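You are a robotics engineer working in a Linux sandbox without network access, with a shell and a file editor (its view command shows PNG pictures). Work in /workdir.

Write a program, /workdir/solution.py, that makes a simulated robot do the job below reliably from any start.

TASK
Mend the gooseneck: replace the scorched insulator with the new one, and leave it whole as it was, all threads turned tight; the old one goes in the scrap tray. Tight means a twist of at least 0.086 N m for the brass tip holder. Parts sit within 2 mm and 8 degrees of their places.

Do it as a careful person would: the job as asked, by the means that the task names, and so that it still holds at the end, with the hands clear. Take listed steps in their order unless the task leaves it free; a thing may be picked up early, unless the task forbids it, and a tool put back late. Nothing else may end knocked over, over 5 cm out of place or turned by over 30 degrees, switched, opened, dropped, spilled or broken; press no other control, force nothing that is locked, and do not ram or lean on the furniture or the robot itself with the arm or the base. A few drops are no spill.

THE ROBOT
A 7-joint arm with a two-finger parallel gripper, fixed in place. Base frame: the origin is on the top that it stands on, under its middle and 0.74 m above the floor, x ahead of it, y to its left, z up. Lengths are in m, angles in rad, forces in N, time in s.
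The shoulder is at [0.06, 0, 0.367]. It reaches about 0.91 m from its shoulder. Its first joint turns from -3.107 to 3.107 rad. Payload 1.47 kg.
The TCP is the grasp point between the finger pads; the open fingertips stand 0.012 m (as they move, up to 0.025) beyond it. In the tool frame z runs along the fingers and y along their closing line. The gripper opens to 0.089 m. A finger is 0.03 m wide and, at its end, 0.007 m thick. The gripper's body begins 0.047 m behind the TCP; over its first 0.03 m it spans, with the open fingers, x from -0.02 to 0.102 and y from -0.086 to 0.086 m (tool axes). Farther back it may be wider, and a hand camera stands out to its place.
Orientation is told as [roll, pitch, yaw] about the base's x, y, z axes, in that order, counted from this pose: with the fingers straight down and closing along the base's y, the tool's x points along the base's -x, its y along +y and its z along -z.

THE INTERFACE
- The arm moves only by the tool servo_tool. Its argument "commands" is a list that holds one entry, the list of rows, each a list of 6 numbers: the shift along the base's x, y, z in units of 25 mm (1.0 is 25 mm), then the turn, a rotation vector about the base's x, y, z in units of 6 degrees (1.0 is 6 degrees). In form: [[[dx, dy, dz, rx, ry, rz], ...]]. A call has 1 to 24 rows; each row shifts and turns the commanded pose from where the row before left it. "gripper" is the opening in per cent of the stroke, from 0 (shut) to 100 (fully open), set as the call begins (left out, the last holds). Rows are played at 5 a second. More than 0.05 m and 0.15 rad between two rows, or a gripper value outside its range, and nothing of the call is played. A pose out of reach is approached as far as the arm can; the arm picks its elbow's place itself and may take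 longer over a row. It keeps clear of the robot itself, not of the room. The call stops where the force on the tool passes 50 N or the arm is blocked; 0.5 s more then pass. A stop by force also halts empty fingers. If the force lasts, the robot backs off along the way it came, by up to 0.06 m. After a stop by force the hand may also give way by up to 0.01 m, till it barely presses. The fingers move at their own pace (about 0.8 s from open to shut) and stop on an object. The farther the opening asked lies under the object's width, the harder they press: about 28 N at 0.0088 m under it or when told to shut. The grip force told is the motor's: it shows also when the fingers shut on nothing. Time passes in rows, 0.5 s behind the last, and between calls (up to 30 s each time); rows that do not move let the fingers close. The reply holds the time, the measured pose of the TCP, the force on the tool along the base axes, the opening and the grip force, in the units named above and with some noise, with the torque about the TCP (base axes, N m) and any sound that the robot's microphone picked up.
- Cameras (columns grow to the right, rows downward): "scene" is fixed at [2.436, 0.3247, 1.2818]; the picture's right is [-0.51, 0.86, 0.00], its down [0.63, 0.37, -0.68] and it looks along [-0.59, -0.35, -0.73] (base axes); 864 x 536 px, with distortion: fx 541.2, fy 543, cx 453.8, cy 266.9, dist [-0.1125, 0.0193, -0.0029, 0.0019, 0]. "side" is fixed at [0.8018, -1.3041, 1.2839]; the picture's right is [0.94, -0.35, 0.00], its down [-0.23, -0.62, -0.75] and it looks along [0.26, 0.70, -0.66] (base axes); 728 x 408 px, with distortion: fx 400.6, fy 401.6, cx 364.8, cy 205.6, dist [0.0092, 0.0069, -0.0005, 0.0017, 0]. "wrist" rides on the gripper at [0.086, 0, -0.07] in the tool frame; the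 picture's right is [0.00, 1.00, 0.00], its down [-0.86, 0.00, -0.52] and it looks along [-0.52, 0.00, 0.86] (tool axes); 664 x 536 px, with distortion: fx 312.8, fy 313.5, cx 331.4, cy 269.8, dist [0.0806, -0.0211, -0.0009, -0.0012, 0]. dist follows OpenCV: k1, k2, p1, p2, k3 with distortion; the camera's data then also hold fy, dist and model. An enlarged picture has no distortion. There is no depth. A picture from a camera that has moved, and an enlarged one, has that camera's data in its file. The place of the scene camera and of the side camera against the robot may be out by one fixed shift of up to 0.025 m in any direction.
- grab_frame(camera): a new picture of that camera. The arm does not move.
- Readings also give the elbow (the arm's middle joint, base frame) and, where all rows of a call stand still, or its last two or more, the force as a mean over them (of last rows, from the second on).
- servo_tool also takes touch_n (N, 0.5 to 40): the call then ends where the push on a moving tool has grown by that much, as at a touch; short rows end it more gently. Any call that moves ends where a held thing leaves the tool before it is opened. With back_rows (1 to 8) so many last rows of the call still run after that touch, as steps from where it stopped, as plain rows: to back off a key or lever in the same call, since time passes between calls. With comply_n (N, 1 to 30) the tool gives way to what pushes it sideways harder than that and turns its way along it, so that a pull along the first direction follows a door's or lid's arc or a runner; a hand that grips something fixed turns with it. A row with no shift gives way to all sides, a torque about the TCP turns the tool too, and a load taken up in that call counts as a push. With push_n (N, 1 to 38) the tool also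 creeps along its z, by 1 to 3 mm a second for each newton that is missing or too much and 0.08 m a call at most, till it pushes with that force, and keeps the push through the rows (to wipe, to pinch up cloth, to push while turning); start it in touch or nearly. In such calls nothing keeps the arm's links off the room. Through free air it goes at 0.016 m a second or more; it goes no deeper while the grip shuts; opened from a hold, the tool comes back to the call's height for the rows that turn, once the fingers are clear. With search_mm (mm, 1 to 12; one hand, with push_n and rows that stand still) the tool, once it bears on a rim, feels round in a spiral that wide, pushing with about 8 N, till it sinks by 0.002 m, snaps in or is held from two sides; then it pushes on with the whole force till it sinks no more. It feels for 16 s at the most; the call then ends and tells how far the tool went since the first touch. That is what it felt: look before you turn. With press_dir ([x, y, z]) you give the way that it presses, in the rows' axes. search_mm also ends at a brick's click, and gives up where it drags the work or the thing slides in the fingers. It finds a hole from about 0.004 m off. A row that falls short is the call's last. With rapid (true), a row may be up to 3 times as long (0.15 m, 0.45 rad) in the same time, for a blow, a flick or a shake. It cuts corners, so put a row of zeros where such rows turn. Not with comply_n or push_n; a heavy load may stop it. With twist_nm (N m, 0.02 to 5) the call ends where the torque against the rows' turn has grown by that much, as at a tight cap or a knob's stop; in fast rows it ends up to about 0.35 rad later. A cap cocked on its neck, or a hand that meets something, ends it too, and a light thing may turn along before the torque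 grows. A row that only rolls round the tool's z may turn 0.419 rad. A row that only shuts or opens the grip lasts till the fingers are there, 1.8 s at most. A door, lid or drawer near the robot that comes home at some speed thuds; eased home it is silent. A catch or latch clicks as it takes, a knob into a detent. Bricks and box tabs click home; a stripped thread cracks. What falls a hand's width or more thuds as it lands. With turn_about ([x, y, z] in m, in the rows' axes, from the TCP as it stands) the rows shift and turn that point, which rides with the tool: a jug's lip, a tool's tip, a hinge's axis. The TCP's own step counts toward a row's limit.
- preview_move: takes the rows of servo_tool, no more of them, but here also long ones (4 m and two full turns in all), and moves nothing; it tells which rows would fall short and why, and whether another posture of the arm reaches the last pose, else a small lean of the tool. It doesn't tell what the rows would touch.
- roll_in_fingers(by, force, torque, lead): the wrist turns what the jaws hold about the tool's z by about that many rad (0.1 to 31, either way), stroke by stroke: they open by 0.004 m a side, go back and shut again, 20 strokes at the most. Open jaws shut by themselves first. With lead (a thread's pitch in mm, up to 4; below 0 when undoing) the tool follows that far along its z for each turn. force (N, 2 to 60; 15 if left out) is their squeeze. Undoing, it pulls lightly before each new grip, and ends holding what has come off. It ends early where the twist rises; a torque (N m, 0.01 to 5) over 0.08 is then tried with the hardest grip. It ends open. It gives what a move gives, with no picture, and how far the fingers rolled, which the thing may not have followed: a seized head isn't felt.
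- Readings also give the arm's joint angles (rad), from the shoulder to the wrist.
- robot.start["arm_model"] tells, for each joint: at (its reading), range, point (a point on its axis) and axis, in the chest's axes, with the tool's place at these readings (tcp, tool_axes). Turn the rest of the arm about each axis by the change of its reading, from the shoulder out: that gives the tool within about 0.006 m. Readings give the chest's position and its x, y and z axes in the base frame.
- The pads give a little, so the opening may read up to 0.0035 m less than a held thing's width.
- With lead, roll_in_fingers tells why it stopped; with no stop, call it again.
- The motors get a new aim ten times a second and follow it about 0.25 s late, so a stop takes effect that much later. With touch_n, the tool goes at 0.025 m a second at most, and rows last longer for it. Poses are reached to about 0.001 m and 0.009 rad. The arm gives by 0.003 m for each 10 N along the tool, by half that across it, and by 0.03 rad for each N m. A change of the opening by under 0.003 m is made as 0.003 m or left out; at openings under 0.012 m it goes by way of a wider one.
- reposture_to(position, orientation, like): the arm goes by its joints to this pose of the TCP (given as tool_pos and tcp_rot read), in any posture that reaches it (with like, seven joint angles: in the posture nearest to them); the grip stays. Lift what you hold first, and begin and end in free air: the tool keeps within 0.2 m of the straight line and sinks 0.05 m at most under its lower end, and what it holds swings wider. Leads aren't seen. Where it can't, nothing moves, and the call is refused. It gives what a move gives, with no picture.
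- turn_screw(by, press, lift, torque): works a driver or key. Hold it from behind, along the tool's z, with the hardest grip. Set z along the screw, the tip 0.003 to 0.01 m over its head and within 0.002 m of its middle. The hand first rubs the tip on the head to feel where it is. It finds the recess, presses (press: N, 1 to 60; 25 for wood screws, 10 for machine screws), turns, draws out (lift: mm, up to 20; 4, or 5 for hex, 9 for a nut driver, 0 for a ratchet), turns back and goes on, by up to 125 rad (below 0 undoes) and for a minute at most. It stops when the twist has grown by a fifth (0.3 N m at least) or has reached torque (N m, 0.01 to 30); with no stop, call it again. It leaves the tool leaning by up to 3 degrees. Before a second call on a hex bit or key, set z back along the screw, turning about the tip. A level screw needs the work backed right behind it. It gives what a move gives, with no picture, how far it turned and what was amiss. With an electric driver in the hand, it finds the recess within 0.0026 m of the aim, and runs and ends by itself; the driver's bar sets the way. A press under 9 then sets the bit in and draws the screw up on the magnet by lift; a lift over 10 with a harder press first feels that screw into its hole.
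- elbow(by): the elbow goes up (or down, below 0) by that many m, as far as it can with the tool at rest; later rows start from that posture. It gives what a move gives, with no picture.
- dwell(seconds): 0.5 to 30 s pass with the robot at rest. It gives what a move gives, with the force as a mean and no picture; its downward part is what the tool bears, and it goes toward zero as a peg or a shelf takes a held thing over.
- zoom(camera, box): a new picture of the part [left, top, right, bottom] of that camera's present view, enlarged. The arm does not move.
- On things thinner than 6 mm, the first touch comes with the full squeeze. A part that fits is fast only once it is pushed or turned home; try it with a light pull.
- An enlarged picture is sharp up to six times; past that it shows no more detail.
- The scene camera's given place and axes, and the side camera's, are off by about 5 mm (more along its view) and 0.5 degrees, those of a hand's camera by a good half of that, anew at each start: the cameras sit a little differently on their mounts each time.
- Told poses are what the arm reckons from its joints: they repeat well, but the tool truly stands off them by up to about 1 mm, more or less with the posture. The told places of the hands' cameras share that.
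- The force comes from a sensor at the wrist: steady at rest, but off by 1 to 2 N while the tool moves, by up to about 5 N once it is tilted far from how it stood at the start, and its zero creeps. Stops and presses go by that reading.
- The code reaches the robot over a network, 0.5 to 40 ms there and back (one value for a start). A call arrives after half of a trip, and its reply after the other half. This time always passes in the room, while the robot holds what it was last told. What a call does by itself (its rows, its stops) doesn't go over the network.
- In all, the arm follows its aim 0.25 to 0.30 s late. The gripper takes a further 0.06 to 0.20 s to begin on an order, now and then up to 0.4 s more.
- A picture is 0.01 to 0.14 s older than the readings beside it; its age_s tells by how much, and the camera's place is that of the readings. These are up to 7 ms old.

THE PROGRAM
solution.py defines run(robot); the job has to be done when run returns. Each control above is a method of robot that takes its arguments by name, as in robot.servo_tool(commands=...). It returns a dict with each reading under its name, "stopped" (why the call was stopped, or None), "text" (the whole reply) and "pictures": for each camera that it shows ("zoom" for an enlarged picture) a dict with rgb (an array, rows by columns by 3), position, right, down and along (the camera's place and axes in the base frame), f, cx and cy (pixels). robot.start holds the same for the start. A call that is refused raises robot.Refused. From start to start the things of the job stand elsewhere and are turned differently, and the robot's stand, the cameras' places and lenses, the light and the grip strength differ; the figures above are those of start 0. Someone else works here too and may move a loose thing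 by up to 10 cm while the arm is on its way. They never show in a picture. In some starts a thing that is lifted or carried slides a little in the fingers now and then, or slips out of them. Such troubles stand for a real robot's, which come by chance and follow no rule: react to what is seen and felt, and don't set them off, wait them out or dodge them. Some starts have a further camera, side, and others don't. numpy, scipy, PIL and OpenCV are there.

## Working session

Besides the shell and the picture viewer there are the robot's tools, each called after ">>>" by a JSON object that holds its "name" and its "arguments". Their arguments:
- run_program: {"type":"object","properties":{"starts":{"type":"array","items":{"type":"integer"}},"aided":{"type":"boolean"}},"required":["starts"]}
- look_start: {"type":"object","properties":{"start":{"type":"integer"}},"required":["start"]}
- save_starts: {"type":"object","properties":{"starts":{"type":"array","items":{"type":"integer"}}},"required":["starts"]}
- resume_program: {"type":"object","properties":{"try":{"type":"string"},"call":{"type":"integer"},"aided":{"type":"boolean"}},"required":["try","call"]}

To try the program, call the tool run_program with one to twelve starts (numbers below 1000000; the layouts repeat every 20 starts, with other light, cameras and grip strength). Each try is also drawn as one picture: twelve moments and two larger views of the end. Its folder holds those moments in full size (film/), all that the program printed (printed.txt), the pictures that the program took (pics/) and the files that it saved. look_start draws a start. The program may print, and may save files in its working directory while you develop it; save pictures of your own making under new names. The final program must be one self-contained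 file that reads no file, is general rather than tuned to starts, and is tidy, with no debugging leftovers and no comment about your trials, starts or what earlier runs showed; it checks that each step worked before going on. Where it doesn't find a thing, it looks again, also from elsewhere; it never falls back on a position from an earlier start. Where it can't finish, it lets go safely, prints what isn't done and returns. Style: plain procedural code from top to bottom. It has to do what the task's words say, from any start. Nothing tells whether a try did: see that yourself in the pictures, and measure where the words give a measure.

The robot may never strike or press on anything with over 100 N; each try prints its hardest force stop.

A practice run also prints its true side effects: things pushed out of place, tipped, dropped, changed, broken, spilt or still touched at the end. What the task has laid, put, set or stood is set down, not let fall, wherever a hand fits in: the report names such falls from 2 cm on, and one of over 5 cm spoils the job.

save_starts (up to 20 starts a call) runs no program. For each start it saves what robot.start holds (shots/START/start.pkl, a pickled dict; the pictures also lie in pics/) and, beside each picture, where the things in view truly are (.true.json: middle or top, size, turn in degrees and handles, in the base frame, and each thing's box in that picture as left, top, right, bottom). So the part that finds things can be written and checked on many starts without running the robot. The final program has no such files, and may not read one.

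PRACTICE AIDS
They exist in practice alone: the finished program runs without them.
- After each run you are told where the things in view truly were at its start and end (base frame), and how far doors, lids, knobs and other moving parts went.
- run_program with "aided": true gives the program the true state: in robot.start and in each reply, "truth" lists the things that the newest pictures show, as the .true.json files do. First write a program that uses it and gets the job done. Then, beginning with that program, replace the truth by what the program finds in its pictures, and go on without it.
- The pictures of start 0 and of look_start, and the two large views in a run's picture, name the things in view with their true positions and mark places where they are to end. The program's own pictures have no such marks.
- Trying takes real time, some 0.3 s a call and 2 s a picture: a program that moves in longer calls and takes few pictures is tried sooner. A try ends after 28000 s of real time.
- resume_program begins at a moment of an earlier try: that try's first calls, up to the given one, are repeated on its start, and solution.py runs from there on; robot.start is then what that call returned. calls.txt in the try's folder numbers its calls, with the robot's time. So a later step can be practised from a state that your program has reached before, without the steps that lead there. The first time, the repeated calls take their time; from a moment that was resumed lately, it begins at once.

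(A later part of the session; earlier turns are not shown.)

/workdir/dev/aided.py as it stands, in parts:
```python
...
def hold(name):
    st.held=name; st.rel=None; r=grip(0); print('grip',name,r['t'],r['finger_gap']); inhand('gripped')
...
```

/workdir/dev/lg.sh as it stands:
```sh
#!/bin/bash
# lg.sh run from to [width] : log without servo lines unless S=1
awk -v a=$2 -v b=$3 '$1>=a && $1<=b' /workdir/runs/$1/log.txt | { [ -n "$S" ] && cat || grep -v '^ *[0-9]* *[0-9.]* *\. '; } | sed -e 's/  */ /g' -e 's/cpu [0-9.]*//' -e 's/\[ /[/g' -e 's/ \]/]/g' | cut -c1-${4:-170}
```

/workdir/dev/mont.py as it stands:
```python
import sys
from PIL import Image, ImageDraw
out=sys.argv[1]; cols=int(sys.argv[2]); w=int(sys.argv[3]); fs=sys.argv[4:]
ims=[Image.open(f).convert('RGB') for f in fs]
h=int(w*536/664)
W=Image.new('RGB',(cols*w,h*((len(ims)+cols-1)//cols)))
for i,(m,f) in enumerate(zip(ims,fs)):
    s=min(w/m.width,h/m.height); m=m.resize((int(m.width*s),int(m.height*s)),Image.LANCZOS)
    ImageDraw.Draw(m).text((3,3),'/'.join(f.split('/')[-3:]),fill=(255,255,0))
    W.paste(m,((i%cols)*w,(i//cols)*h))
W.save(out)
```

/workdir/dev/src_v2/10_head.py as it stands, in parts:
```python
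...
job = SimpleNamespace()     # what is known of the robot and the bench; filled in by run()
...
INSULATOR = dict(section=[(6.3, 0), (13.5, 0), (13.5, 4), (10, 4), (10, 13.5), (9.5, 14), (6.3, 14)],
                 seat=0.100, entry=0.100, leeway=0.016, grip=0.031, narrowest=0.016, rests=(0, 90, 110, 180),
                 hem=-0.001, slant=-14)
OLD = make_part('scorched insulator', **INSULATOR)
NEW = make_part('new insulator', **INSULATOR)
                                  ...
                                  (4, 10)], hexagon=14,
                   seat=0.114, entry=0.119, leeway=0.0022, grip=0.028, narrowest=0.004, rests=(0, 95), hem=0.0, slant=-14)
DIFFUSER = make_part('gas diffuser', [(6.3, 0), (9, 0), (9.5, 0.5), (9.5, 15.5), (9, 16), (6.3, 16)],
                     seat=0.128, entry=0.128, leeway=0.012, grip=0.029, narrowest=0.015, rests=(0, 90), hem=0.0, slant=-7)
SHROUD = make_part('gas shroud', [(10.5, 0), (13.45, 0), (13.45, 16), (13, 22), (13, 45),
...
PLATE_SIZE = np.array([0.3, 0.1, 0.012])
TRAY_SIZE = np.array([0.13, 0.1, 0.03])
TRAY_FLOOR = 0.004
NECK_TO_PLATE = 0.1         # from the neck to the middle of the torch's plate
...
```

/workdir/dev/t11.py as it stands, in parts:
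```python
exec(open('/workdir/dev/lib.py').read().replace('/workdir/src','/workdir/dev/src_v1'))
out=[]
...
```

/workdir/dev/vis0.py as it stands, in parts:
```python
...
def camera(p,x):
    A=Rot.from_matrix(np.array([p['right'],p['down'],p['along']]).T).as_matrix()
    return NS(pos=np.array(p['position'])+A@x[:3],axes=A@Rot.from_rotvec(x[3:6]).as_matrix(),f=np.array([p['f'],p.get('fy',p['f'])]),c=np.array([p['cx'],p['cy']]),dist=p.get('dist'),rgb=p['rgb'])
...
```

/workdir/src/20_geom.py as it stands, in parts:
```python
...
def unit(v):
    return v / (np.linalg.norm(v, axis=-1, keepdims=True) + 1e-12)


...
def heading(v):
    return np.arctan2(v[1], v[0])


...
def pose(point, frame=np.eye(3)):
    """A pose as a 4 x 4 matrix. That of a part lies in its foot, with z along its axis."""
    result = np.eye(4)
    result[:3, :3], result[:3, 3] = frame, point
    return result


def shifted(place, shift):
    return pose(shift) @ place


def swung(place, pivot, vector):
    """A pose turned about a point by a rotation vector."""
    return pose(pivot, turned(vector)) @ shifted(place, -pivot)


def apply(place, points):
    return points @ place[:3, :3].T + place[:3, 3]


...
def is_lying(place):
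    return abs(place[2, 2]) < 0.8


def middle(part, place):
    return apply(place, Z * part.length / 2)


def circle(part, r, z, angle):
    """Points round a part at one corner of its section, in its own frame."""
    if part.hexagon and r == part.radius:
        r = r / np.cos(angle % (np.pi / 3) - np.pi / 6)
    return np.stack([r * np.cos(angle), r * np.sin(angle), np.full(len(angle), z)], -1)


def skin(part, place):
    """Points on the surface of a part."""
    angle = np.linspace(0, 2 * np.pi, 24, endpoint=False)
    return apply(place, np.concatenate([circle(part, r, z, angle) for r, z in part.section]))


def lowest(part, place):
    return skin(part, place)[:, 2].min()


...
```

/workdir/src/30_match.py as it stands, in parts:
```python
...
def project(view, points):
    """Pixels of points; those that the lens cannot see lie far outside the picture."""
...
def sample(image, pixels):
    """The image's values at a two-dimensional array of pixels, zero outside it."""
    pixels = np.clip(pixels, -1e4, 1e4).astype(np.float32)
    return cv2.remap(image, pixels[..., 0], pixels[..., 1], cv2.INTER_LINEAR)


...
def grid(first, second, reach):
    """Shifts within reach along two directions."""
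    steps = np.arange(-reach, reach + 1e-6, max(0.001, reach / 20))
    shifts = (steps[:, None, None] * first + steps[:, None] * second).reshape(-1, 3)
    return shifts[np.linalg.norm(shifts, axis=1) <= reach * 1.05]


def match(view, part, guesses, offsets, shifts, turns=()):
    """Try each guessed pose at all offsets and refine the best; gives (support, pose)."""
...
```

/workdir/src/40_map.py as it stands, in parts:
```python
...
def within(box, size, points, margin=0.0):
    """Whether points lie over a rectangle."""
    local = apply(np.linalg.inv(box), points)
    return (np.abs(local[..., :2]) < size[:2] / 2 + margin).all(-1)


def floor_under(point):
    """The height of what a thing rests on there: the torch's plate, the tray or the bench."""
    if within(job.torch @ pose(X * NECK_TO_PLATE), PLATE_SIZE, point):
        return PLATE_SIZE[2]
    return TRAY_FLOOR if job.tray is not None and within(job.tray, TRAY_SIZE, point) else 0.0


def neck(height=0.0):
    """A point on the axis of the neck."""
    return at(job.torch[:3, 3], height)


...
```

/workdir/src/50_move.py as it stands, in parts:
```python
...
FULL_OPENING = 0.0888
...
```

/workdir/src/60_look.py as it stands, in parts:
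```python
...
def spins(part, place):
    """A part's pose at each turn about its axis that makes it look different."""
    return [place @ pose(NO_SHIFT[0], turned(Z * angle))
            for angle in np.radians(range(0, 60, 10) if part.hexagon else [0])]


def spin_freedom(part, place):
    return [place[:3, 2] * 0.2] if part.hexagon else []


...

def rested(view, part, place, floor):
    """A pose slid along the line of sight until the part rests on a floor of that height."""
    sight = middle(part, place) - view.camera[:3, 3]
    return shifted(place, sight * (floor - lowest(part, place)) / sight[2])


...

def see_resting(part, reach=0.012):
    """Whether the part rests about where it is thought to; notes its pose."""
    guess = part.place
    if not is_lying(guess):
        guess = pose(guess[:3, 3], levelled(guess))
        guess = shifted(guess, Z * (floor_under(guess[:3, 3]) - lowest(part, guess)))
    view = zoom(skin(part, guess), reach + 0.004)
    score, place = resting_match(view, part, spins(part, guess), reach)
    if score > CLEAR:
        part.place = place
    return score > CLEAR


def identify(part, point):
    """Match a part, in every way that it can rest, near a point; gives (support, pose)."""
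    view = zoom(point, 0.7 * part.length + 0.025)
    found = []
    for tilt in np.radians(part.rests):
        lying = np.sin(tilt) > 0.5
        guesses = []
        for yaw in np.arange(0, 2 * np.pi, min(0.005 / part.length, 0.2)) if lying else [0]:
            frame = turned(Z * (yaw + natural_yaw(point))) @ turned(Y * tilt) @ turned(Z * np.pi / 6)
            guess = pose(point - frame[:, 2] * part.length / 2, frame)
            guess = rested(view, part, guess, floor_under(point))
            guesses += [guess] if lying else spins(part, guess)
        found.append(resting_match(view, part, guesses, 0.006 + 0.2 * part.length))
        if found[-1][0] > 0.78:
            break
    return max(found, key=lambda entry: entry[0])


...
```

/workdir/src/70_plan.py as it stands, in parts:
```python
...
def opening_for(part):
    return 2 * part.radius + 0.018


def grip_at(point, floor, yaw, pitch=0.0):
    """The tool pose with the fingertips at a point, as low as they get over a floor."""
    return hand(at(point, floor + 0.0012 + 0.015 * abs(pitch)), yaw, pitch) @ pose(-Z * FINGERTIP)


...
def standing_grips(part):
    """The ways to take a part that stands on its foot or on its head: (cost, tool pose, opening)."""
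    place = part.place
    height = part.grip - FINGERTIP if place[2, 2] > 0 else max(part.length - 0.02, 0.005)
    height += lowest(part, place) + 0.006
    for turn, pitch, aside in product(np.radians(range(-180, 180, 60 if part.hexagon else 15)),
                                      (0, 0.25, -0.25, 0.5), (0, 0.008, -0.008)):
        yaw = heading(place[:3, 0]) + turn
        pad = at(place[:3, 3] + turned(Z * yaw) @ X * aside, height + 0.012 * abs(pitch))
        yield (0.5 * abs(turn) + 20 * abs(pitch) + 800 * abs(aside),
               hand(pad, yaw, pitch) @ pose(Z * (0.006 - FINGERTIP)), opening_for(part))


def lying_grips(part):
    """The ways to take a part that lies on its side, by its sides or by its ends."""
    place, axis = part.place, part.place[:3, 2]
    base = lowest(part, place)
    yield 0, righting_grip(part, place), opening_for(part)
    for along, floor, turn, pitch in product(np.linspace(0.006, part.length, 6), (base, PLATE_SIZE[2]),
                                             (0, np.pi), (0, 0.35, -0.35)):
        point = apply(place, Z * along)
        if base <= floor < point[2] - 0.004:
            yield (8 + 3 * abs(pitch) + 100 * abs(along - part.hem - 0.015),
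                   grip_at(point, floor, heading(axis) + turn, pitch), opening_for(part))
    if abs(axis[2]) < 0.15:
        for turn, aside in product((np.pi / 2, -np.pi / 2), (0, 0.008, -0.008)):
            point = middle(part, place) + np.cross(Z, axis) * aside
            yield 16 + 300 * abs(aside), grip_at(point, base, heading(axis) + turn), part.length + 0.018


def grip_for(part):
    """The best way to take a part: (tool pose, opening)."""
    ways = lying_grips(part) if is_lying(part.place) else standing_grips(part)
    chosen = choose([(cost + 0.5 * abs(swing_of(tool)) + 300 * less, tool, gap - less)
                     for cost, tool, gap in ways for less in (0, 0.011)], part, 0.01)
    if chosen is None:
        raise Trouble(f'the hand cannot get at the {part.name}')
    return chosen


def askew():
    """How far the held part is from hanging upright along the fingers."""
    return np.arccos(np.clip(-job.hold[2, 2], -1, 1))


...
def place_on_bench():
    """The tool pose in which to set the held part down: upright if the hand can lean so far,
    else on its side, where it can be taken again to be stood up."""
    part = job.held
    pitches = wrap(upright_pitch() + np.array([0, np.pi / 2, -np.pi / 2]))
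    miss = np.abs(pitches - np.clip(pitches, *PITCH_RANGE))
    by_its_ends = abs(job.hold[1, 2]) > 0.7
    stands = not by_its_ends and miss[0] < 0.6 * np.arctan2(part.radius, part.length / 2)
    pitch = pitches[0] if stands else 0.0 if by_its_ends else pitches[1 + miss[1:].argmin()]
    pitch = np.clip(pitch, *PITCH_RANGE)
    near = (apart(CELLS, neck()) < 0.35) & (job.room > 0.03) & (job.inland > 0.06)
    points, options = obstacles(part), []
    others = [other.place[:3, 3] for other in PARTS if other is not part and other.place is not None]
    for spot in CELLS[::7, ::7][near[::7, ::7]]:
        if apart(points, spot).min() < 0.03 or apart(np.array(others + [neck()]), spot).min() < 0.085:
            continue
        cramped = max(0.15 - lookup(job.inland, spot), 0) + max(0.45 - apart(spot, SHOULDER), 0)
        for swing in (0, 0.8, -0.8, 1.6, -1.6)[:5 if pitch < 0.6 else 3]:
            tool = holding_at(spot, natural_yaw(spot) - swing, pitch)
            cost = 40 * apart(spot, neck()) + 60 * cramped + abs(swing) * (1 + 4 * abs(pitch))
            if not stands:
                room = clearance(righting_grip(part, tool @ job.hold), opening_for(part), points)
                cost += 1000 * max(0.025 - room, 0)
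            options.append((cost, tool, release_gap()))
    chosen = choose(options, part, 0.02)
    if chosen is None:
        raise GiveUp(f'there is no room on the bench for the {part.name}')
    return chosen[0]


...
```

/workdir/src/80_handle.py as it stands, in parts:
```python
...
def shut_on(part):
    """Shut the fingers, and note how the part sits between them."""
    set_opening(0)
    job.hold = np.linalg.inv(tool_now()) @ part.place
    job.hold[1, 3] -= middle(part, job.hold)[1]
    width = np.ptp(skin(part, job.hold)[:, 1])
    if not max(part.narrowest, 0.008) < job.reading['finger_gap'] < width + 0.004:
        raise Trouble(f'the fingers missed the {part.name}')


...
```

>>> {"name": "run_program", "arguments": {"starts": [120,121,122,125], "aided": true}}

```text
start 120: the program ran to its end; ended at 1009 s after 617 calls; force stops 0; side effects: none; picture: runs/029_start120/film.png
truly, at the start (base frame, m): new insulator middle [0.406, 0.118, 0.007], turned -152.0 degrees; brass tip holder middle [0.53, 0.205, 0.142], turned -175.0 degrees; copper gas shroud middle [0.53, 0.205, 0.138], turned -175.0 degrees; scorched insulator middle [0.53, 0.205, 0.107], turned -175.0 degrees; scrap tray top [0.672, 0.29, 0.004], turned 45.0 degrees; torch gooseneck middle [0.431, 0.196, 0.061], turned -175.0 degrees
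truly, at the end (base frame, m): new insulator middle [0.635, 0.155, 0.011], turned -166.0 degrees; gas diffuser middle [0.529, 0.231, 0.021], turned 71.0 degrees; brass tip holder middle [0.445, 0.236, 0.019], turned -17.0 degrees; copper gas shroud middle [0.491, 0.323, 0.034], turned -68.0 degrees; scorched insulator middle [0.671, 0.288, 0.015], turned 7.0 degrees; scrap tray top [0.672, 0.291, 0.004], turned 45.0 degrees; scrap tray middle [0.672, 0.291, 0.015], turned 45.0 degrees; torch gooseneck middle [0.429, 0.195, 0.061], turned -176.0 degrees
truly, parts that move: brown mailer right inner wall turns from 90 (shut) to 0 (open) degrees: 0 at the start, 0 to 0 on the way, 0 at the end; brown mailer right wall top turns from 90 (shut) to 0 (open) degrees: 0 at the start, 0 to 0 on the way, 0 at the end; brown mailer right back ear turns from 90 (shut) to 0 (open) degrees: 0 at the start, 0 to 0 on the way, 0 at the end; brown mailer right outer wall turns from 90 (shut) to 0 (open) degrees: 0 at the start, 0 to 0 on the way, 0 at the end; brown mailer right lid wing turns from 90 (shut) to 0 (open) degrees: 0 at the start, 0 to 0 on the way, 0 at the end; brown mailer right front ear turns from 90 (shut) to 0 (open) degrees: -0 at the start, -0 to -0 on the way, -0 at the end
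gas shrou 45 ok 0 retries 20 s 
gas shrou 75 ok 2 retries 182 s 
gas diffu 200 ok 0 retries 49 s 
gas diffu 249 FAIL the same step has failed too often 16 retries 43 s ([0.53, 0.231, 0.021], 90)
tip holde 345 FAIL the same step has failed too often 16 retries 64 s ([0.445, 0.236, 0.019], 96)
scorched  405 ok 0 retries 63 s 
new insul 464 FAIL the same step has failed too often 16 retries 302 s ([0.635, 0.155, 0.011], 108)

start 121: the program ran to its end; ended at 1394 s after 833 calls; force stops 0; side effects: ts new on the floor; ts shroud on the floor; ts old was dropped, not set down; picture: runs/029_start121/film.png
truly, at the start (base frame, m): new insulator middle [0.273, 0.331, 0.007], turned -73.0 degrees; brass tip holder middle [0.23, 0.47, 0.142], turned -130.0 degrees; copper gas shroud middle [0.23, 0.47, 0.138], turned -130.0 degrees; scorched insulator middle [0.23, 0.47, 0.107], turned -130.0 degrees; scrap tray top [0.27, 0.63, 0.004], turned 90.0 degrees; torch gooseneck middle [0.166, 0.393, 0.061], turned -130.0 degrees; leaflet middle [-0.126, 0.442, 0.133], turned 89.0 degrees; scrap tray middle [0.27, 0.63, 0.015], turned 90.0 degrees
truly, at the end (base frame, m): new insulator middle [1.958, -0.002, -0.729], turned -122.0 degrees; gas diffuser middle [0.155, 0.534, 0.008], turned 169.0 degrees; brass tip holder middle [0.071, 0.472, 0.007], turned 175.0 degrees; copper gas shroud middle [0.016, 0.322, -0.726], turned -2.0 degrees; scorched insulator middle [0.226, 0.417, 0.023], turned -121.0 degrees; scrap tray top [0.27, 0.63, 0.004], turned 90.0 degrees; torch gooseneck middle [0.166, 0.393, 0.061], turned -130.0 degrees; leaflet middle [-0.126, 0.442, 0.133], turned 89.0 degrees; scrap tray middle [0.27, 0.63, 0.015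], turned 90.0 degrees
truly, parts that move: brown mailer right inner wall turns from 90 (shut) to 0 (open) degrees: 0 at the start, 0 to 0 on the way, 0 at the end
gas shrou 41 FAIL the gas shroud is nowhere to be seen 0 retries 108 s ([0.016, 0.322, -0.726], 90)
gas diffu 111 ok 1 retries 97 s 
gas diffu 177 ok 3 retries 108 s 
tip holde 312 FAIL the same step has failed too often 16 retries 618 s ([0.071, 0.472, 0.141], 97)
scorched  663 FAIL the same step has failed too often 16 retries 128 s ([0.226, 0.417, 0.023], 108)
new insul 782 FAIL the same step has failed too often 16 retries 49 s ([1.958, -0.002, -0.729], 108)

start 122: the program ran to its end; ended at 1694 s after 980 calls; force stops 0; side effects: ts shroud on the floor; picture: runs/029_start122/film.png
truly, at the start (base frame, m): new insulator middle [0.447, 0.18, 0.007], turned -167.0 degrees; brass tip holder middle [0.53, 0.276, 0.142], turned -175.0 degrees; copper gas shroud middle [0.53, 0.276, 0.138], turned -175.0 degrees; scorched insulator middle [0.53, 0.276, 0.107], turned -175.0 degrees; scrap tray top [0.672, 0.361, 0.004], turned 45.0 degrees
truly, at the end (base frame, m): new insulator middle [0.601, 0.383, 0.011], turned -66.0 degrees; gas diffuser middle [0.527, 0.235, 0.021], turned 79.0 degrees; brass tip holder middle [0.537, 0.406, 0.007], turned -44.0 degrees; copper gas shroud middle [0.497, 0.183, -0.726], turned 105.0 degrees; scorched insulator middle [0.671, 0.367, 0.015], turned 103.0 degrees; scrap tray top [0.672, 0.361, 0.004], turned 45.0 degrees; scrap tray middle [0.672, 0.361, 0.015], turned 45.0 degrees; torch gooseneck middle [0.429, 0.264, 0.061], turned -176.0 degrees; leaflet middle [0.238, 0.481, 0.133], turned 40.0 degrees
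truly, parts that move: brown mailer right inner wall turns from 90 (shut) to 0 (open) degrees: 0 at the start, 0 to 0 on the way, 0 at the end; brown mailer right wall top turns from 90 (shut) to 0 (open) degrees: 0 at the start, 0 to 0 on the way, 0 at the end; brown mailer right front ear turns from 90 (shut) to 0 (open) degrees: -0 at the start, -0 to -0 on the way, -0 at the end; brown mailer right outer wall turns from 90 (shut) to 0 (open) degrees: 0 at the start, 0 to 0 on the way, 0 at the end; brown mailer right back ear turns from 90 (shut) to 0 (open) degrees: 0 at the start, 0 to 0 on the way, 0 at the end; brown mailer front wall turns from 90 (shut) to 0 (open) degrees: 0 at the start, 0 to 0 on the way, 0 at the end
gas shrou 43 ok 2 retries 179 s 
gas shrou 150 FAIL the gas shroud is nowhere to be seen 1 retries 229 s ([0.497, 0.183, -0.726], 90)
gas diffu 274 ok 5 retries 152 s 
gas diffu 372 FAIL the same step has failed too often 16 retries 45 s ([0.527, 0.235, 0.021], 90)
tip holde 472 FAIL the same step has failed too often 16 retries 663 s ([0.534, 0.408, 0.142], 99)
scorched  846 ok 1 retries 99 s 
new insul 931 FAIL the same step has failed too often 16 retries 52 s ([0.601, 0.383, 0.011], 108)

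start 125: the program ran to its end; ended at 1349 s after 762 calls; force stops 0; side effects: none; picture: runs/029_start125/film.png
truly, at the start (base frame, m): new insulator middle [0.287, 0.509, 0.007], turned -73.0 degrees; brass tip holder middle [0.18, 0.52, 0.142], turned -130.0 degrees; copper gas shroud middle [0.18, 0.52, 0.138], turned -130.0 degrees; scorched insulator middle [0.18, 0.52, 0.107], turned -130.0 degrees; scrap tray top [0.22, 0.68, 0.004], turned 90.0 degrees; torch gooseneck middle [0.116, 0.443, 0.061], turned -130.0 degrees; leaflet middle [-0.191, 0.522, 0.133], turned 90.0 degrees
truly, at the end (base frame, m): new insulator middle [0.18, 0.519, 0.107], turned 111.0 degrees; gas diffuser middle [0.092, 0.598, 0.008], turned 180.0 degrees; brass tip holder middle [0.204, 0.574, 0.015], turned 5.0 degrees; copper gas shroud middle [0.225, 0.458, 0.019], turned -139.0 degrees; scorched insulator middle [0.217, 0.673, 0.011], turned 86.0 degrees; scrap tray top [0.221, 0.684, 0.004], turned 91.0 degrees; torch gooseneck middle [0.116, 0.443, 0.061], turned -130.0 degrees; scrap tray middle [0.221, 0.684, 0.015], turned 91.0 degrees; leaflet middle [-0.191, 0.522, 0.133], turned 90.0 degrees
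gas shrou 40 FAIL the same step has failed too often 16 retries 318 s ([0.225, 0.458, 0.019], 105)
gas diffu 190 ok 0 retries 42 s 
gas diffu 232 ok 1 retries 82 s 
tip holde 351 FAIL the same step has failed too often 16 retries 348 s ([0.204, 0.574, 0.015], 78)
scorched  543 ok 0 retries 105 s 
new insul 635 ok 1 retries 130 s 
new insul 734 ok 0 retries 38 s
```

```bash
cd /workdir && for s in 120 121 122 125; do echo == $s; grep "PRINT\|RESULT\|INJECT" runs/029_start$s/log.txt | sed -e 's/  */ /g' -e 's/PRINT Trying again: //' | awk '{n=$1; $1="";$2=""; if($0==p){c++}else{if(p!="")print q, p, (c>1?"x"c:""); p=$0;q=n;c=1}} END{print q,p}' | cut -c1-90; done
```

```text
== 120
41   INJECT DROP gas shroud 0.016519454709854255 
61   RESULT gas shroud ok 
71   INJECT DROP gas shroud 0.021778504412084197 
96   the hand cannot get at the gas shroud. 
119   the gas shroud has to be stood up and taken afresh. 
168   RESULT gas shroud ok 
195   INJECT DROP gas diffuser 0.0516341264894194 
236   RESULT gas diffuser ok 
244   INJECT DROP gas diffuser 0.022079112441920713 
256   the hand cannot get at the gas diffuser. x16
288   RESULT gas diffuser FAIL the same step has failed too often 
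340   INJECT DROP tip holder 0.014170384034154302 
355   the hand cannot get at the tip holder. x16
389   RESULT tip holder FAIL the same step has failed too often 
400   INJECT DROP scorched insulator 0.019438377902043506 
447   RESULT scorched insulator ok 
460   INJECT DROP new insulator 0.08131895410330806 
485   the new insulator has to be stood up and taken afresh. 
503   the new insulator is no longer where it was. x15
615   RESULT new insulator FAIL the same step has failed too often
== 121
37   INJECT DROP gas shroud 0.02683668470078052 
94   RESULT gas shroud FAIL the gas shroud is nowhere to be seen 
106   INJECT DROP gas diffuser 0.0722256703908992 
129   the gas diffuser has to be stood up and taken afresh. 
163   RESULT gas diffuser ok 
172   INJECT DROP gas diffuser 0.026026372745041458 
187   the hand touched something on its way. x2
208   the gas diffuser has to be stood up and taken afresh. 
240   RESULT gas diffuser ok 
307   INJECT DROP tip holder 0.02682273498961391 
331   the hand touched something on its way. 
346   the tip holder has to be stood up and taken afresh. x15
640   RESULT tip holder FAIL the same step has failed too often 
658   INJECT DROP scorched insulator 0.023008544623589415 
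673   the hand cannot get at the scorched insulator. x16
764   RESULT scorched insulator FAIL the same step has failed too often 
778   INJECT DROP new insulator 0.02670637913457192 
796   the hand cannot get at the new insulator. x16
832   RESULT new insulator FAIL the same step has failed too often
== 122
39   INJECT DROP gas shroud 0.01879652015583419 
60   the gas shroud has to be stood up and taken afresh. x2
137   RESULT gas shroud ok 
146   INJECT DROP gas shroud 0.025905287188858643 
186   the hand cannot get at the gas shroud. 
258   RESULT gas shroud FAIL the gas shroud is nowhere to be seen 
269   INJECT DROP gas diffuser 0.05160036341176853 
284   the hand touched something on its way. x3
312   the gas diffuser has to be stood up and taken afresh. 
326   the gas diffuser is no longer where it was. 
359   RESULT gas diffuser ok 
367   INJECT DROP gas diffuser 0.027187339377299245 
385   the hand cannot get at the gas diffuser. x16
415   RESULT gas diffuser FAIL the same step has failed too often 
467   INJECT DROP tip holder 0.013827658463346836 
512   the tip holder has to be stood up and taken afresh. x16
822   RESULT tip holder FAIL the same step has failed too often 
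841   INJECT DROP scorched insulator 0.018217367888937384 
893   the scorched insulator is not in the tray. 
914   RESULT scorched insulator ok 
927   INJECT DROP new insulator 0.06419884056938611 
946   the hand cannot get at the new insulator. x16
979   RESULT new insulator FAIL the same step has failed too often
== 125
36   INJECT DROP gas shroud 0.01902291196910473 
53   the gas shroud is no longer where it was. x16
173   RESULT gas shroud FAIL the same step has failed too often 
185   INJECT DROP gas diffuser 0.08931739394836904 
218   RESULT gas diffuser ok 
227   INJECT DROP gas diffuser 0.022987328455920497 
249   the gas diffuser has to be stood up and taken afresh. 
280   RESULT gas diffuser ok 
346   INJECT DROP tip holder 0.06393127381334385 
371   the tip holder is no longer where it was. 
382   the fingers missed the tip holder. 
394   the tip holder is no longer where it was. 
405   the fingers missed the tip holder. 
416   the tip holder is no longer where it was. x12
526   RESULT tip holder FAIL the same step has failed too often 
538   INJECT DROP scorched insulator 0.02389979411163761 
618   RESULT scorched insulator ok 
631   INJECT DROP new insulator 0.01245947305228909 
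689   the new insulator has to be stood up and taken afresh. 
720   RESULT new insulator ok 
729   INJECT DROP new insulator 0.026243369077169076 
762   RESULT new insulator ok
```

```bash
cd /workdir && F='/= identify|= search|PRINT|= see_rest|MOVED|= place_on|= grip_for|= see_held/'; dev/lg.sh 029_start121 346 385 190 | awk "$F" | head -14; echo; dev/lg.sh 029_start120 495 520 190 | awk "$F" | head; echo;  dev/lg.sh 029_start125 42 60 190 | awk "$F" | head; echo; dev/lg.sh 029_start125 360 395 190 | awk "$F" | head -20
```

```text
 346 603.5 = see_held False hold <[-0.0334 -0.0006 0.0337] z[0.97 0.02 -0.23] x-68> at <[0.2474 0.4753 0.1453] z[-0.51 0.85 -0.12] x-138> ERR [-0.8 -2.8 13.] tilt 57 yaw 51.0 
 346 603.5 PRINT Trying again: the tip holder has to be stood up and taken afresh.
 347 606.0 MOVED scorched insulator [0.229, 0.468, 0.117] -> [0.231, 0.469, 0.107] tilt 0
 349 606.0 = see_held False hold <[-0.0334 -0.0006 0.0337] z[0.97 0.02 -0.23] x-68> at <[0.2469 0.4754 0.1963] z[-0.51 0.85 -0.12] x-138> ERR [-0.3 -2.6 13.1] tilt 57 yaw 51.0 
 349 606.0 = place_on_bench <[0.3293 0.4264 0.0441] z[-0.25 0.91 -0.34] x105> 
 353 614.6 = see_held False hold <[-0.0334 -0.0006 0.0337] z[0.97 0.02 -0.23] x-68> at <[0.3228 0.4452 0.1739] z[-0.01 0.12 0.99] x136> ERR [1.5 -13.4 -1.4] tilt 33 yaw 38.0 
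 356 626.3 MOVED brass tip holder [0.321, 0.463, 0.028] -> [0.327, 0.433, 0.007] tilt 96
 361 635.8 = see_resting False at <[0.323 0.4461 -0.0015] z[-0.01 0.12 0.99] x137> ERR [-4.3 16.4 19.3] tilt 96 yaw 8.0 
 368 640.5 = identify (0.675, <[0.3221 0.4596 0.0103] z[0.21 -0.97 -0.12] x23>) 
 370 645.8 = identify (0.645, <[0.3222 0.46 0.0098] z[0.21 -0.97 -0.11] x23>) 
 370 645.8 = search None at <[0.3222 0.46 0.0098] z[0.21 -0.97 -0.11] x23> ERR [1. -0.3 -0.4] tilt 96 yaw 8.0 
 370 645.8 = grip_for (<[0.3266 0.4393 0.0293] z[-0.05 0.24 -0.97] x-78>, 0.035) 
 374 660.9 = see_resting True at <[0.3217 0.4596 0.0097] z[0.2 -0.97 -0.11] x22> ERR [0.4 -0.6 -0.3] tilt 96 yaw 8.0 
 376 663.2 = see_resting True at <[0.3216 0.46 0.01] z[0.2 -0.97 -0.1] x22> ERR [0.4 -0.3 0.1] tilt 96 yaw 8.0 

 499 756.6 = see_resting True at <[0.6318 0.1491 0.014] z[0.48 0.82 -0.32] x-36> ERR [0.1 -0.2 0.7] tilt 108 yaw -166.0 
 499 756.6 = grip_for (<[0.6417 0.1658 0.0295] z[-0.12 -0.21 -0.97] x59>, 0.045) 
 503 766.2 = see_resting False at <[0.6318 0.1491 0.014] z[0.48 0.82 -0.32] x-36> ERR [0.1 -0.2 0.7] tilt 108 yaw -166.0 
 503 766.2 PRINT Trying again: the new insulator is no longer where it was.
 507 773.6 = see_resting True at <[0.6316 0.1486 0.0142] z[0.48 0.82 -0.32] x-36> ERR [0. -0.7 1.] tilt 108 yaw -166.0 
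 507 773.6 = grip_for (<[0.6416 0.1653 0.0297] z[-0.12 -0.21 -0.97] x59>, 0.045) 
 511 783.1 = see_resting False at <[0.6316 0.1486 0.0142] z[0.48 0.82 -0.32] x-36> ERR [0. -0.7 1.] tilt 108 yaw -166.0 
 511 783.1 PRINT Trying again: the new insulator is no longer where it was.
 515 790.6 = see_resting True at <[0.6318 0.149 0.0141] z[0.48 0.82 -0.32] x-36> ERR [0.2 -0.3 0.9] tilt 108 yaw -166.0 
 515 790.6 = grip_for (<[0.6417 0.1657 0.0296] z[-0.12 -0.21 -0.97] x59>, 0.045) 

 47 50.9 = identify (0.717, <[0.1962 0.4754 0.024] z[0.82 -0.53 -0.22] x78>) 
 49 56.0 = identify (0.712, <[0.1941 0.4732 0.014] z[0.88 -0.47 0.07] x54>) 
 49 56.0 = search None at <[0.1941 0.4732 0.014] z[0.88 -0.47 0.07] x54> ERR [-1.1 -0.9 -2.5] tilt 105 yaw -139.0 
 49 56.0 = grip_for (<[0.2288 0.4545 0.0424] z[-0.3 0.16 -0.94] x-28>, 0.045) 
 53 69.8 = see_resting False at <[0.1941 0.4732 0.014] z[0.88 -0.47 0.07] x54> ERR [-1.1 -0.9 -2.5] tilt 105 yaw -139.0 
 53 69.8 PRINT Trying again: the gas shroud is no longer where it was.
 57 78.3 = see_resting True at <[0.194 0.4734 0.0139] z[0.88 -0.48 0.07] x55> ERR [-1.2 -0.8 -2.8] tilt 105 yaw -139.0 
 57 78.3 = grip_for (<[0.2319 0.4528 0.0387] z[0. 0. -1.] x-28>, 0.045) 

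 360 661.5 = identify (0.285, <[0.1334 0.1435 0.0083] z[-1. 0.05 -0.02] x-91>) 
 361 661.5 = identify (0.265, <[-0.19 0.2728 0.0097] z[0.92 0.39 -0.09] x123>) 
 362 661.5 = identify (0.248, <[0.2012 0.4665 0.0097] z[0.9 -0.43 -0.09] x73>) 
 363 661.5 = identify (0.359, <[0.2813 0.5101 -0.] z[0. 0. 1.] x-73>) 
 365 684.8 = identify (0.672, <[0.2167 0.597 0.012] z[-0.39 -0.9 0.19] x-41>) 
 365 684.8 = search None at <[0.2167 0.597 0.012] z[-0.39 -0.9 0.19] x-41> ERR [-1.1 -0.3 2.3] tilt 76 yaw -15.0 
 365 684.8 = grip_for (<[0.2101 0.5815 0.0424] z[-0.13 -0.32 -0.94] x67>, 0.035) 
 369 697.5 = see_resting True at <[0.2168 0.5961 0.0081] z[-0.38 -0.89 0.24] x-46> ERR [-0.9 -0.9 -0.1] tilt 76 yaw -15.0 
 371 700.4 = see_resting False at <[0.2168 0.5961 0.0081] z[-0.38 -0.89 0.24] x-46> ERR [-0.9 -0.9 -0.1] tilt 76 yaw -15.0 
 371 700.4 PRINT Trying again: the tip holder is no longer where it was.
 375 708.4 = see_resting True at <[0.217 0.5976 0.0123] z[-0.38 -0.91 0.19] x-41> ERR [-0.7 0.2 2.5] tilt 76 yaw -15.0 
 375 708.4 = grip_for (<[0.2066 0.573 0.0424] z[-0.13 -0.32 -0.94] x67>, 0.035) 
 379 717.7 = see_resting True at <[0.2167 0.5964 0.0086] z[-0.38 -0.89 0.24] x-46> ERR [-1. -0.6 0.3] tilt 76 yaw -15.0 
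 381 720.5 = see_resting True at <[0.2168 0.5963 0.0083] z[-0.38 -0.89 0.24] x-46> ERR [-0.9 -0.7 0.] tilt 76 yaw -15.0 
 382 722.7 PRINT Trying again: the fingers missed the tip holder.
 388 732.1 = see_resting True at <[0.2129 0.5992 0.0099] z[-0.31 -0.93 0.19] x-15> ERR [-0.9 -0.9 0.1] tilt 79 yaw -5.0 
 388 732.1 = grip_for (<[0.2044 0.574 0.0424] z[-0.11 -0.32 -0.94] x71>, 0.035) 
 392 741.4 = see_resting True at <[0.2128 0.5992 0.0096] z[-0.31 -0.93 0.19] x-15> ERR [-1. -0.8 -0.] tilt 79 yaw -5.0 
 394 744.3 = see_resting False at <[0.2128 0.5992 0.0096] z[-0.31 -0.93 0.19] x-15> ERR [-1. -0.8 -0.] tilt 79 yaw -5.0 
 394 744.3 PRINT Trying again: the tip holder is no longer where it was.
```

```bash
cd /workdir && F='/PRINT|= see_rest|MOVED|= place_on|= grip_for|= see_held/'; dev/lg.sh 029_start121 376 412 190 | awk "$F" | head -12; dev/lg.sh 029_start122 500 545 190 | awk "$F" | head -12;  cd runs; L() { ls 029_start$1/dbg/0$2_* | tail -1; }; python ../dev/mont.py ../pics/m.png 4 400 $(L 120 503) $(L 120 499) $(L 125 049) $(L 125 053) $(L 125 371) $(L 125 381) $(L 121 346) $(L 121 380) $(L 120 258) $(L 120 357) $(L 121 675) $(L 122 948) 2>&1 | tail -1
```

```text
 376 663.2 = see_resting True at <[0.3216 0.46 0.01] z[0.2 -0.97 -0.1] x22> ERR [0.4 -0.3 0.1] tilt 96 yaw 8.0 
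 380 669.3 = see_held True hold <[-0.0161 0.0001 0.0241] z[0.99 0. -0.12] x-78> at <[0.3209 0.4599 0.1448] z[0.2 -0.97 -0.12] x24> ERR [-0.4 0.6 -0.5] tilt 97 yaw 8.0 
 380 669.3 PRINT Trying again: the tip holder has to be stood up and taken afresh.
 381 669.3 = see_held True hold <[-0.0162 0.0001 0.0242] z[0.99 0. -0.12] x-78> at <[0.3209 0.46 0.1447] z[0.2 -0.97 -0.12] x24> ERR [-0.4 0.7 -0.6] tilt 97 yaw 8.0 
 381 669.3 = place_on_bench <[0.0707 0.461 0.0306] z[-0. -0.12 -0.99] x89> 
 383 681.3 = see_held True hold <[-0.0161 0.0001 0.0241] z[0.99 0. -0.12] x-78> at <[0.07 0.4428 0.1442] z[0.03 1. -0.] x179> ERR [-0.3 -1.2 -0.8] tilt 90 yaw 178.0 
 386 690.7 MOVED brass tip holder [0.071, 0.471, 0.009] -> [0.071, 0.472, 0.007] tilt 96
 390 697.2 = see_resting True at <[0.0706 0.4447 0.0093] z[0.03 0.99 -0.11] x-171> ERR [0.5 0.5 -0.7] tilt 96 yaw 175.0 
 390 697.2 = grip_for (<[0.0713 0.4657 0.029] z[-0.01 -0.24 -0.97] x88>, 0.035) 
 394 706.7 = see_resting True at <[0.0701 0.4441 0.0095] z[0.03 0.99 -0.11] x-171> ERR [-0.1 -0.1 -0.6] tilt 96 yaw 175.0 
 396 709.0 = see_resting True at <[0.0702 0.4444 0.0094] z[0.03 0.99 -0.11] x-171> ERR [0.1 0.2 -0.6] tilt 96 yaw 175.0 
 400 715.2 = see_held True hold <[-0.0163 0.0001 0.0243] z[0.99 -0. -0.12] x-77> at <[0.0698 0.4441 0.1445] z[0.03 0.99 -0.12] x-170> ERR [-0.4 -1.1 -0.8] tilt 97 yaw 174.0 
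 501 881.3 = grip_for (<[0.5547 0.3968 0.0293] z[-0.1 0.22 -0.97] x-65>, 0.035) 
 506 899.7 = see_resting True at <[0.5451 0.4166 0.0093] z[0.43 -0.9 -0.11] x36> ERR [-1.9 1.5 -0.7] tilt 96 yaw -151.0 
 508 902.1 = see_resting True at <[0.5449 0.4167 0.0093] z[0.43 -0.9 -0.11] x36> ERR [-2. 1.6 -0.7] tilt 96 yaw -151.0 
 512 908.4 = see_held True hold <[-0.0161 0.0004 0.0256] z[0.99 -0.01 -0.13] x-77> at <[0.5455 0.4164 0.1444] z[0.43 -0.9 -0.11] x37> ERR [-1.5 2.3 -0.8] tilt 96 yaw -151.0 
 512 908.4 PRINT Trying again: the tip holder has to be stood up and taken afresh.
 513 908.4 = see_held True hold <[-0.016 0.0004 0.0255] z[0.99 -0.01 -0.13] x-77> at <[0.5456 0.4162 0.1445] z[0.43 -0.9 -0.11] x37> ERR [-1.4 2.1 -0.6] tilt 97 yaw -151.0 
 513 908.4 = place_on_bench <[0.5262 0.4013 0.0317] z[-0.1 -0.09 -0.99] x41> 
 515 913.4 = see_held True hold <[-0.0162 0.0005 0.0255] z[0.99 -0.01 -0.12] x-78> at <[0.5121 0.3881 0.1427] z[0.75 0.66 -0.01] x132> ERR [-1.8 0.6 -0.6] tilt 90 yaw -49.0 
 518 922.4 MOVED brass tip holder [0.535, 0.406, 0.008] -> [0.536, 0.407, 0.007] tilt 96
 522 928.9 = see_resting True at <[0.5136 0.3905 0.0095] z[0.75 0.65 -0.11] x142> ERR [-1.5 1.8 -0.6] tilt 96 yaw -46.0 
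 522 928.9 = grip_for (<[0.5295 0.4043 0.0291] z[-0.18 -0.16 -0.97] x41>, 0.035) 
 526 938.5 = see_resting True at <[0.5138 0.3904 0.0093] z[0.75 0.65 -0.11] x141> ERR [-1.2 1.6 -0.7] tilt 96 yaw -46.0 ls: cannot access '029_start120/dbg/0258_*': No such file or directory
ls: cannot access '029_start120/dbg/0357_*': No such file or directory
ls: cannot access '029_start121/dbg/0675_*': No such file or directory
ls: cannot access '029_start122/dbg/0948_*': No such file or directory
```

```bash
cd /workdir/runs; L() { ls 029_start$1/dbg/ | awk -F_ -v n=$2 '$1+0<=n' | tail -1 | sed "s|^|029_start$1/dbg/|"; }; python ../dev/mont.py ../pics/m.png 4 400 $(L 120 503) $(L 120 499) $(L 125 49) $(L 125 53) $(L 125 371) $(L 125 381) $(L 121 346) $(L 121 380) $(L 120 262) $(L 120 361) $(L 121 679) $(L 122 952) 2>&1 | tail -1
```

```text
(no output)
```

View /workdir/pics/m.png

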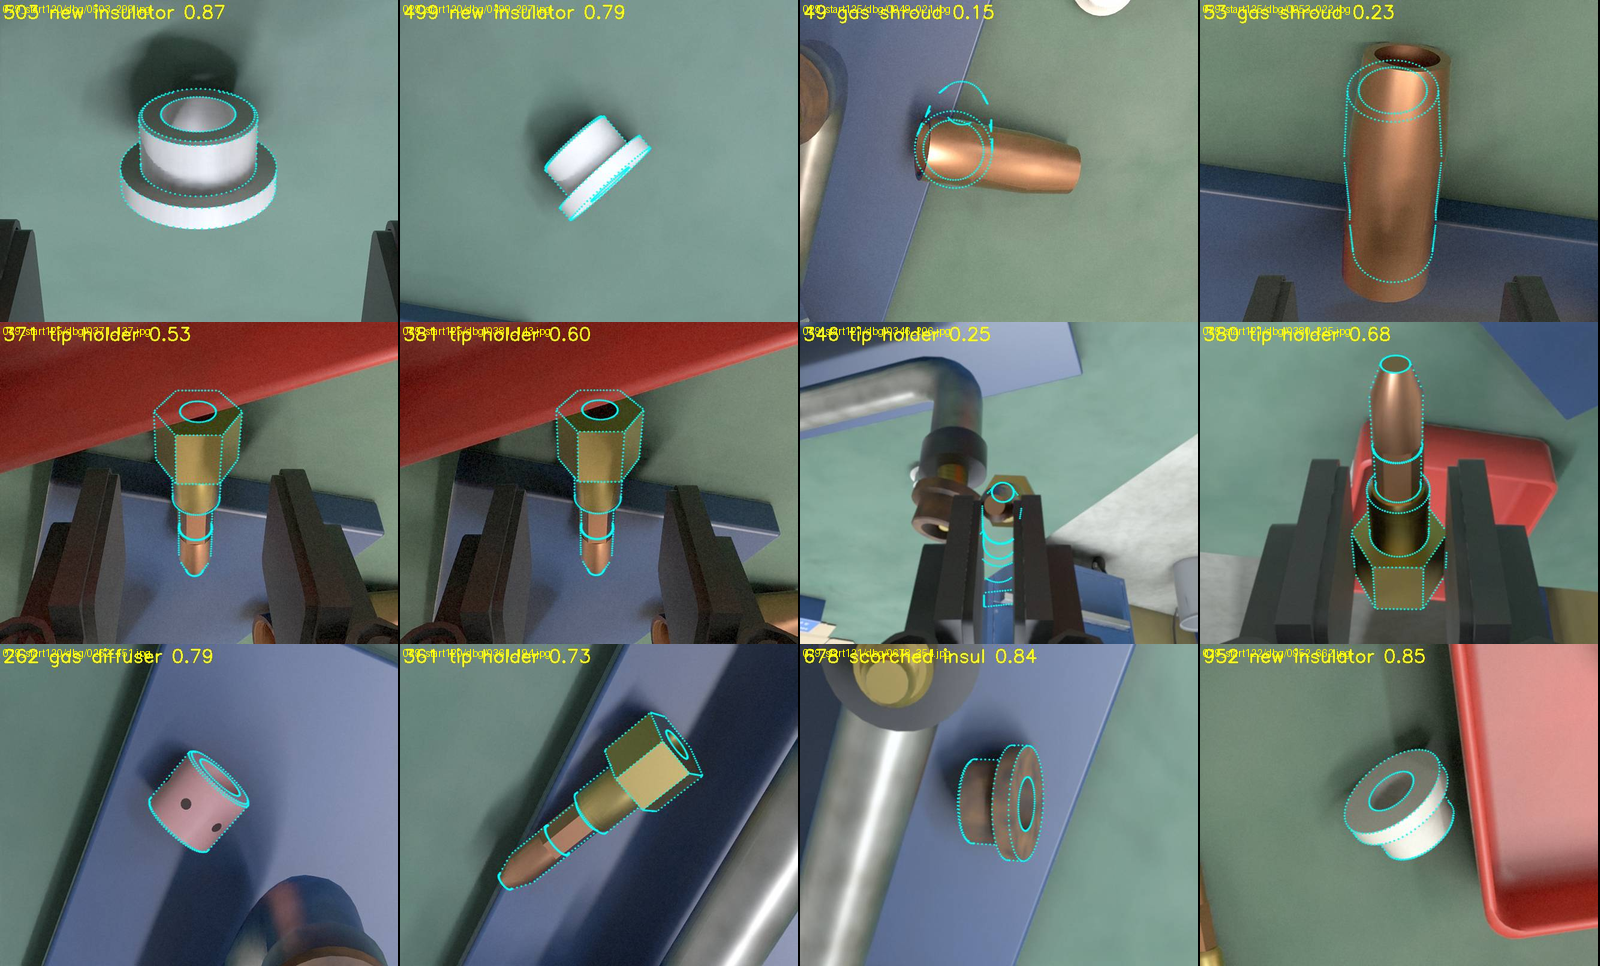

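```bash
cd /workdir && cat > dev/ed.py <<'E'
def sub(f,a,b):
    s=open('/workdir/src/'+f).read(); assert s.count(a)==1,(f,a,s.count(a)); open('/workdir/src/'+f,'w').write(s.replace(a,b))
def between(f,a,b,new):
    s=open('/workdir/src/'+f).read(); i=s.index(a); j=s.index(b,i) if b else len(s); open('/workdir/src/'+f,'w').write(s[:i]+new+s[j:])
E
python - <<'E'
import sys; sys.path.insert(0,'/workdir/dev')
from ed import *
between('40_map.py','def floor_under','def neck','''def floor_under(points):
    """The height of what things rest on there: the torch's plate, the tray or the bench."""
    height = PLATE_SIZE[2] * within(job.torch @ pose(X * NECK_TO_PLATE), PLATE_SIZE, points)
    if job.tray is not None:
        height = height + TRAY_FLOOR * within(job.tray, TRAY_SIZE, points)
    return height


''')
between('60_look.py','def rested','def see_resting','''def rested(view, part, place):
    """A pose slid along the line of sight until the part rests on what is under it."""
    sight = middle(part, place) - view.camera[:3, 3]
    points = skin(part, place).reshape(len(part.section), -1, 3)
    points = np.linspace(points, np.roll(points, 1, 0), 6).reshape(-1, 3)
    points = points + sight / sight[2] * (PLATE_SIZE[2] / 2 - points[:, 2].min())
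    gap = lowest(part, place) - PLATE_SIZE[2] / 2 + (points[:, 2] - floor_under(points)).min()
    return shifted(place, -gap * sight / sight[2])


def resting_match(view, part, guesses, reach):
    """Match a part that stands or lies on the bench, the plate or the tray, or leans on an edge."""
    shifts, lying = [X * 0.01, Y * 0.01], is_lying(guesses[0])
    turns = [Z * 0.2] if lying or part.hexagon else []
    score, place = match(view, part, guesses, grid(X, Y, reach), shifts, turns)
    if lying:
        side = unit(np.cross(Z, place[:3, 2]))
        tipped = [rested(view, part, swung(place, middle(part, place), side * tip))
                  for tip in np.arange(-5, 6) * 0.07]
        tipped.sort(key=lambda guess: apply(guess, Z * 0.4 * part.length)[2])
        guesses = [guess for each in tipped[:3] for guess in spins(part, each)[::2]]
        score, place = match(view, part, guesses, grid(X, Y, reach), shifts + [Z * 0.002],
                             [Z * 0.1, side * 0.1] + spin_freedom(part, place))
    if part in (OLD, NEW) and is_white(view, place) != (part is NEW):
        score = 0.0
    return score, place


def is_white(view, place):
    """Whether an insulator is pale and colourless, rather than dark and brown."""
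    angles = np.linspace(0, 2 * np.pi, 24)
    wall = apply(place, np.stack([circle(NEW, 0.0082, z, angles) for z in (0.002, 0.007, 0.012)]))
    r, g, b = sample(view.rgb, project(view, wall)).reshape(-1, 3).T + 4
    ring = middle(NEW, place) + circle(NEW, 0.025, 0, angles)
    around = np.median(sample(view.rgb, project(view, ring[None]))[..., 1]) + 4
    return bool(np.percentile(g, 75) / around > (np.median(r / b) / 1.26) ** 8)


''')
sub('60_look.py','rested(view, part, guess, floor_under(point))','rested(view, part, guess)')
sub('10_head.py','narrowest=0.016','narrowest=0.0128')
sub('10_head.py','narrowest=0.015,','narrowest=0.0128,')
sub('10_head.py','hem=0.0, slant=-14)','hem=0.0, slant=-17)')
sub('70_plan.py','miss[0] < 0.6 *','miss[0] < 0.75 *')
sub('70_plan.py','(0, 0.25, -0.25, 0.5), (0, 0.008, -0.008)):','(0, 0.25, -0.25, 0.5, 0.75), (0, 0.008, -0.008)):')
between('70_plan.py','    for along, floor, turn, pitch in product','def grip_for','''    for turn, pitch, floor in product((0, np.pi), (0, 0.35, -0.35, 0.7), (base, PLATE_SIZE[2])):
        for along in np.linspace(-0.002, part.length + 0.002, 7):
            point = apply(place, Z * along)
            if base <= floor < point[2] - 0.004:
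                yield (8 + 8 * abs(pitch) + 100 * abs(along - 0.4 * part.length),
                       grip_at(point, floor, heading(axis) + turn, pitch), opening_for(part))
        for aside in (0, 0.008, -0.008) if floor == base else ():
            point = middle(part, place) + np.cross(Z, axis) * aside
            yield (16 + 8 * abs(pitch) + 300 * abs(aside) + 20 * abs(axis[2]),
                   grip_at(point, base, heading(axis) + turn + np.pi / 2, pitch),
                   part.length + 0.018 + 2 * part.radius * abs(axis[2]))


''')
sub('70_plan.py',"tool, gap - less)","tool, min(gap - less, FULL_OPENING))")
sub('80_handle.py','''    job.hold[1, 3] -= middle(part, job.hold)[1]
''','''    axis = job.hold[:3, 2]
    squared = unit(axis * ([0, 1, 0] if by_its_ends() else [1, 0, 1]))
    job.hold = swung(job.hold, middle(part, job.hold), np.cross(axis, squared))
    job.hold[1, 3] -= middle(part, job.hold)[1]
''')
sub('70_plan.py','''    by_its_ends = abs(job.hold[1, 2]) > 0.7
    stands = not by_its_ends and''','''    stands = not by_its_ends() and''')
sub('70_plan.py','0.0 if by_its_ends else','0.0 if by_its_ends() else')
sub('70_plan.py','''def askew():''','''def by_its_ends():
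    """Whether the held part lies along the fingers' closing line."""
    return abs(job.hold[1, 2]) > 0.7


def askew():''')
E
./mk.sh dev
```

```text
1570 solution.py
```

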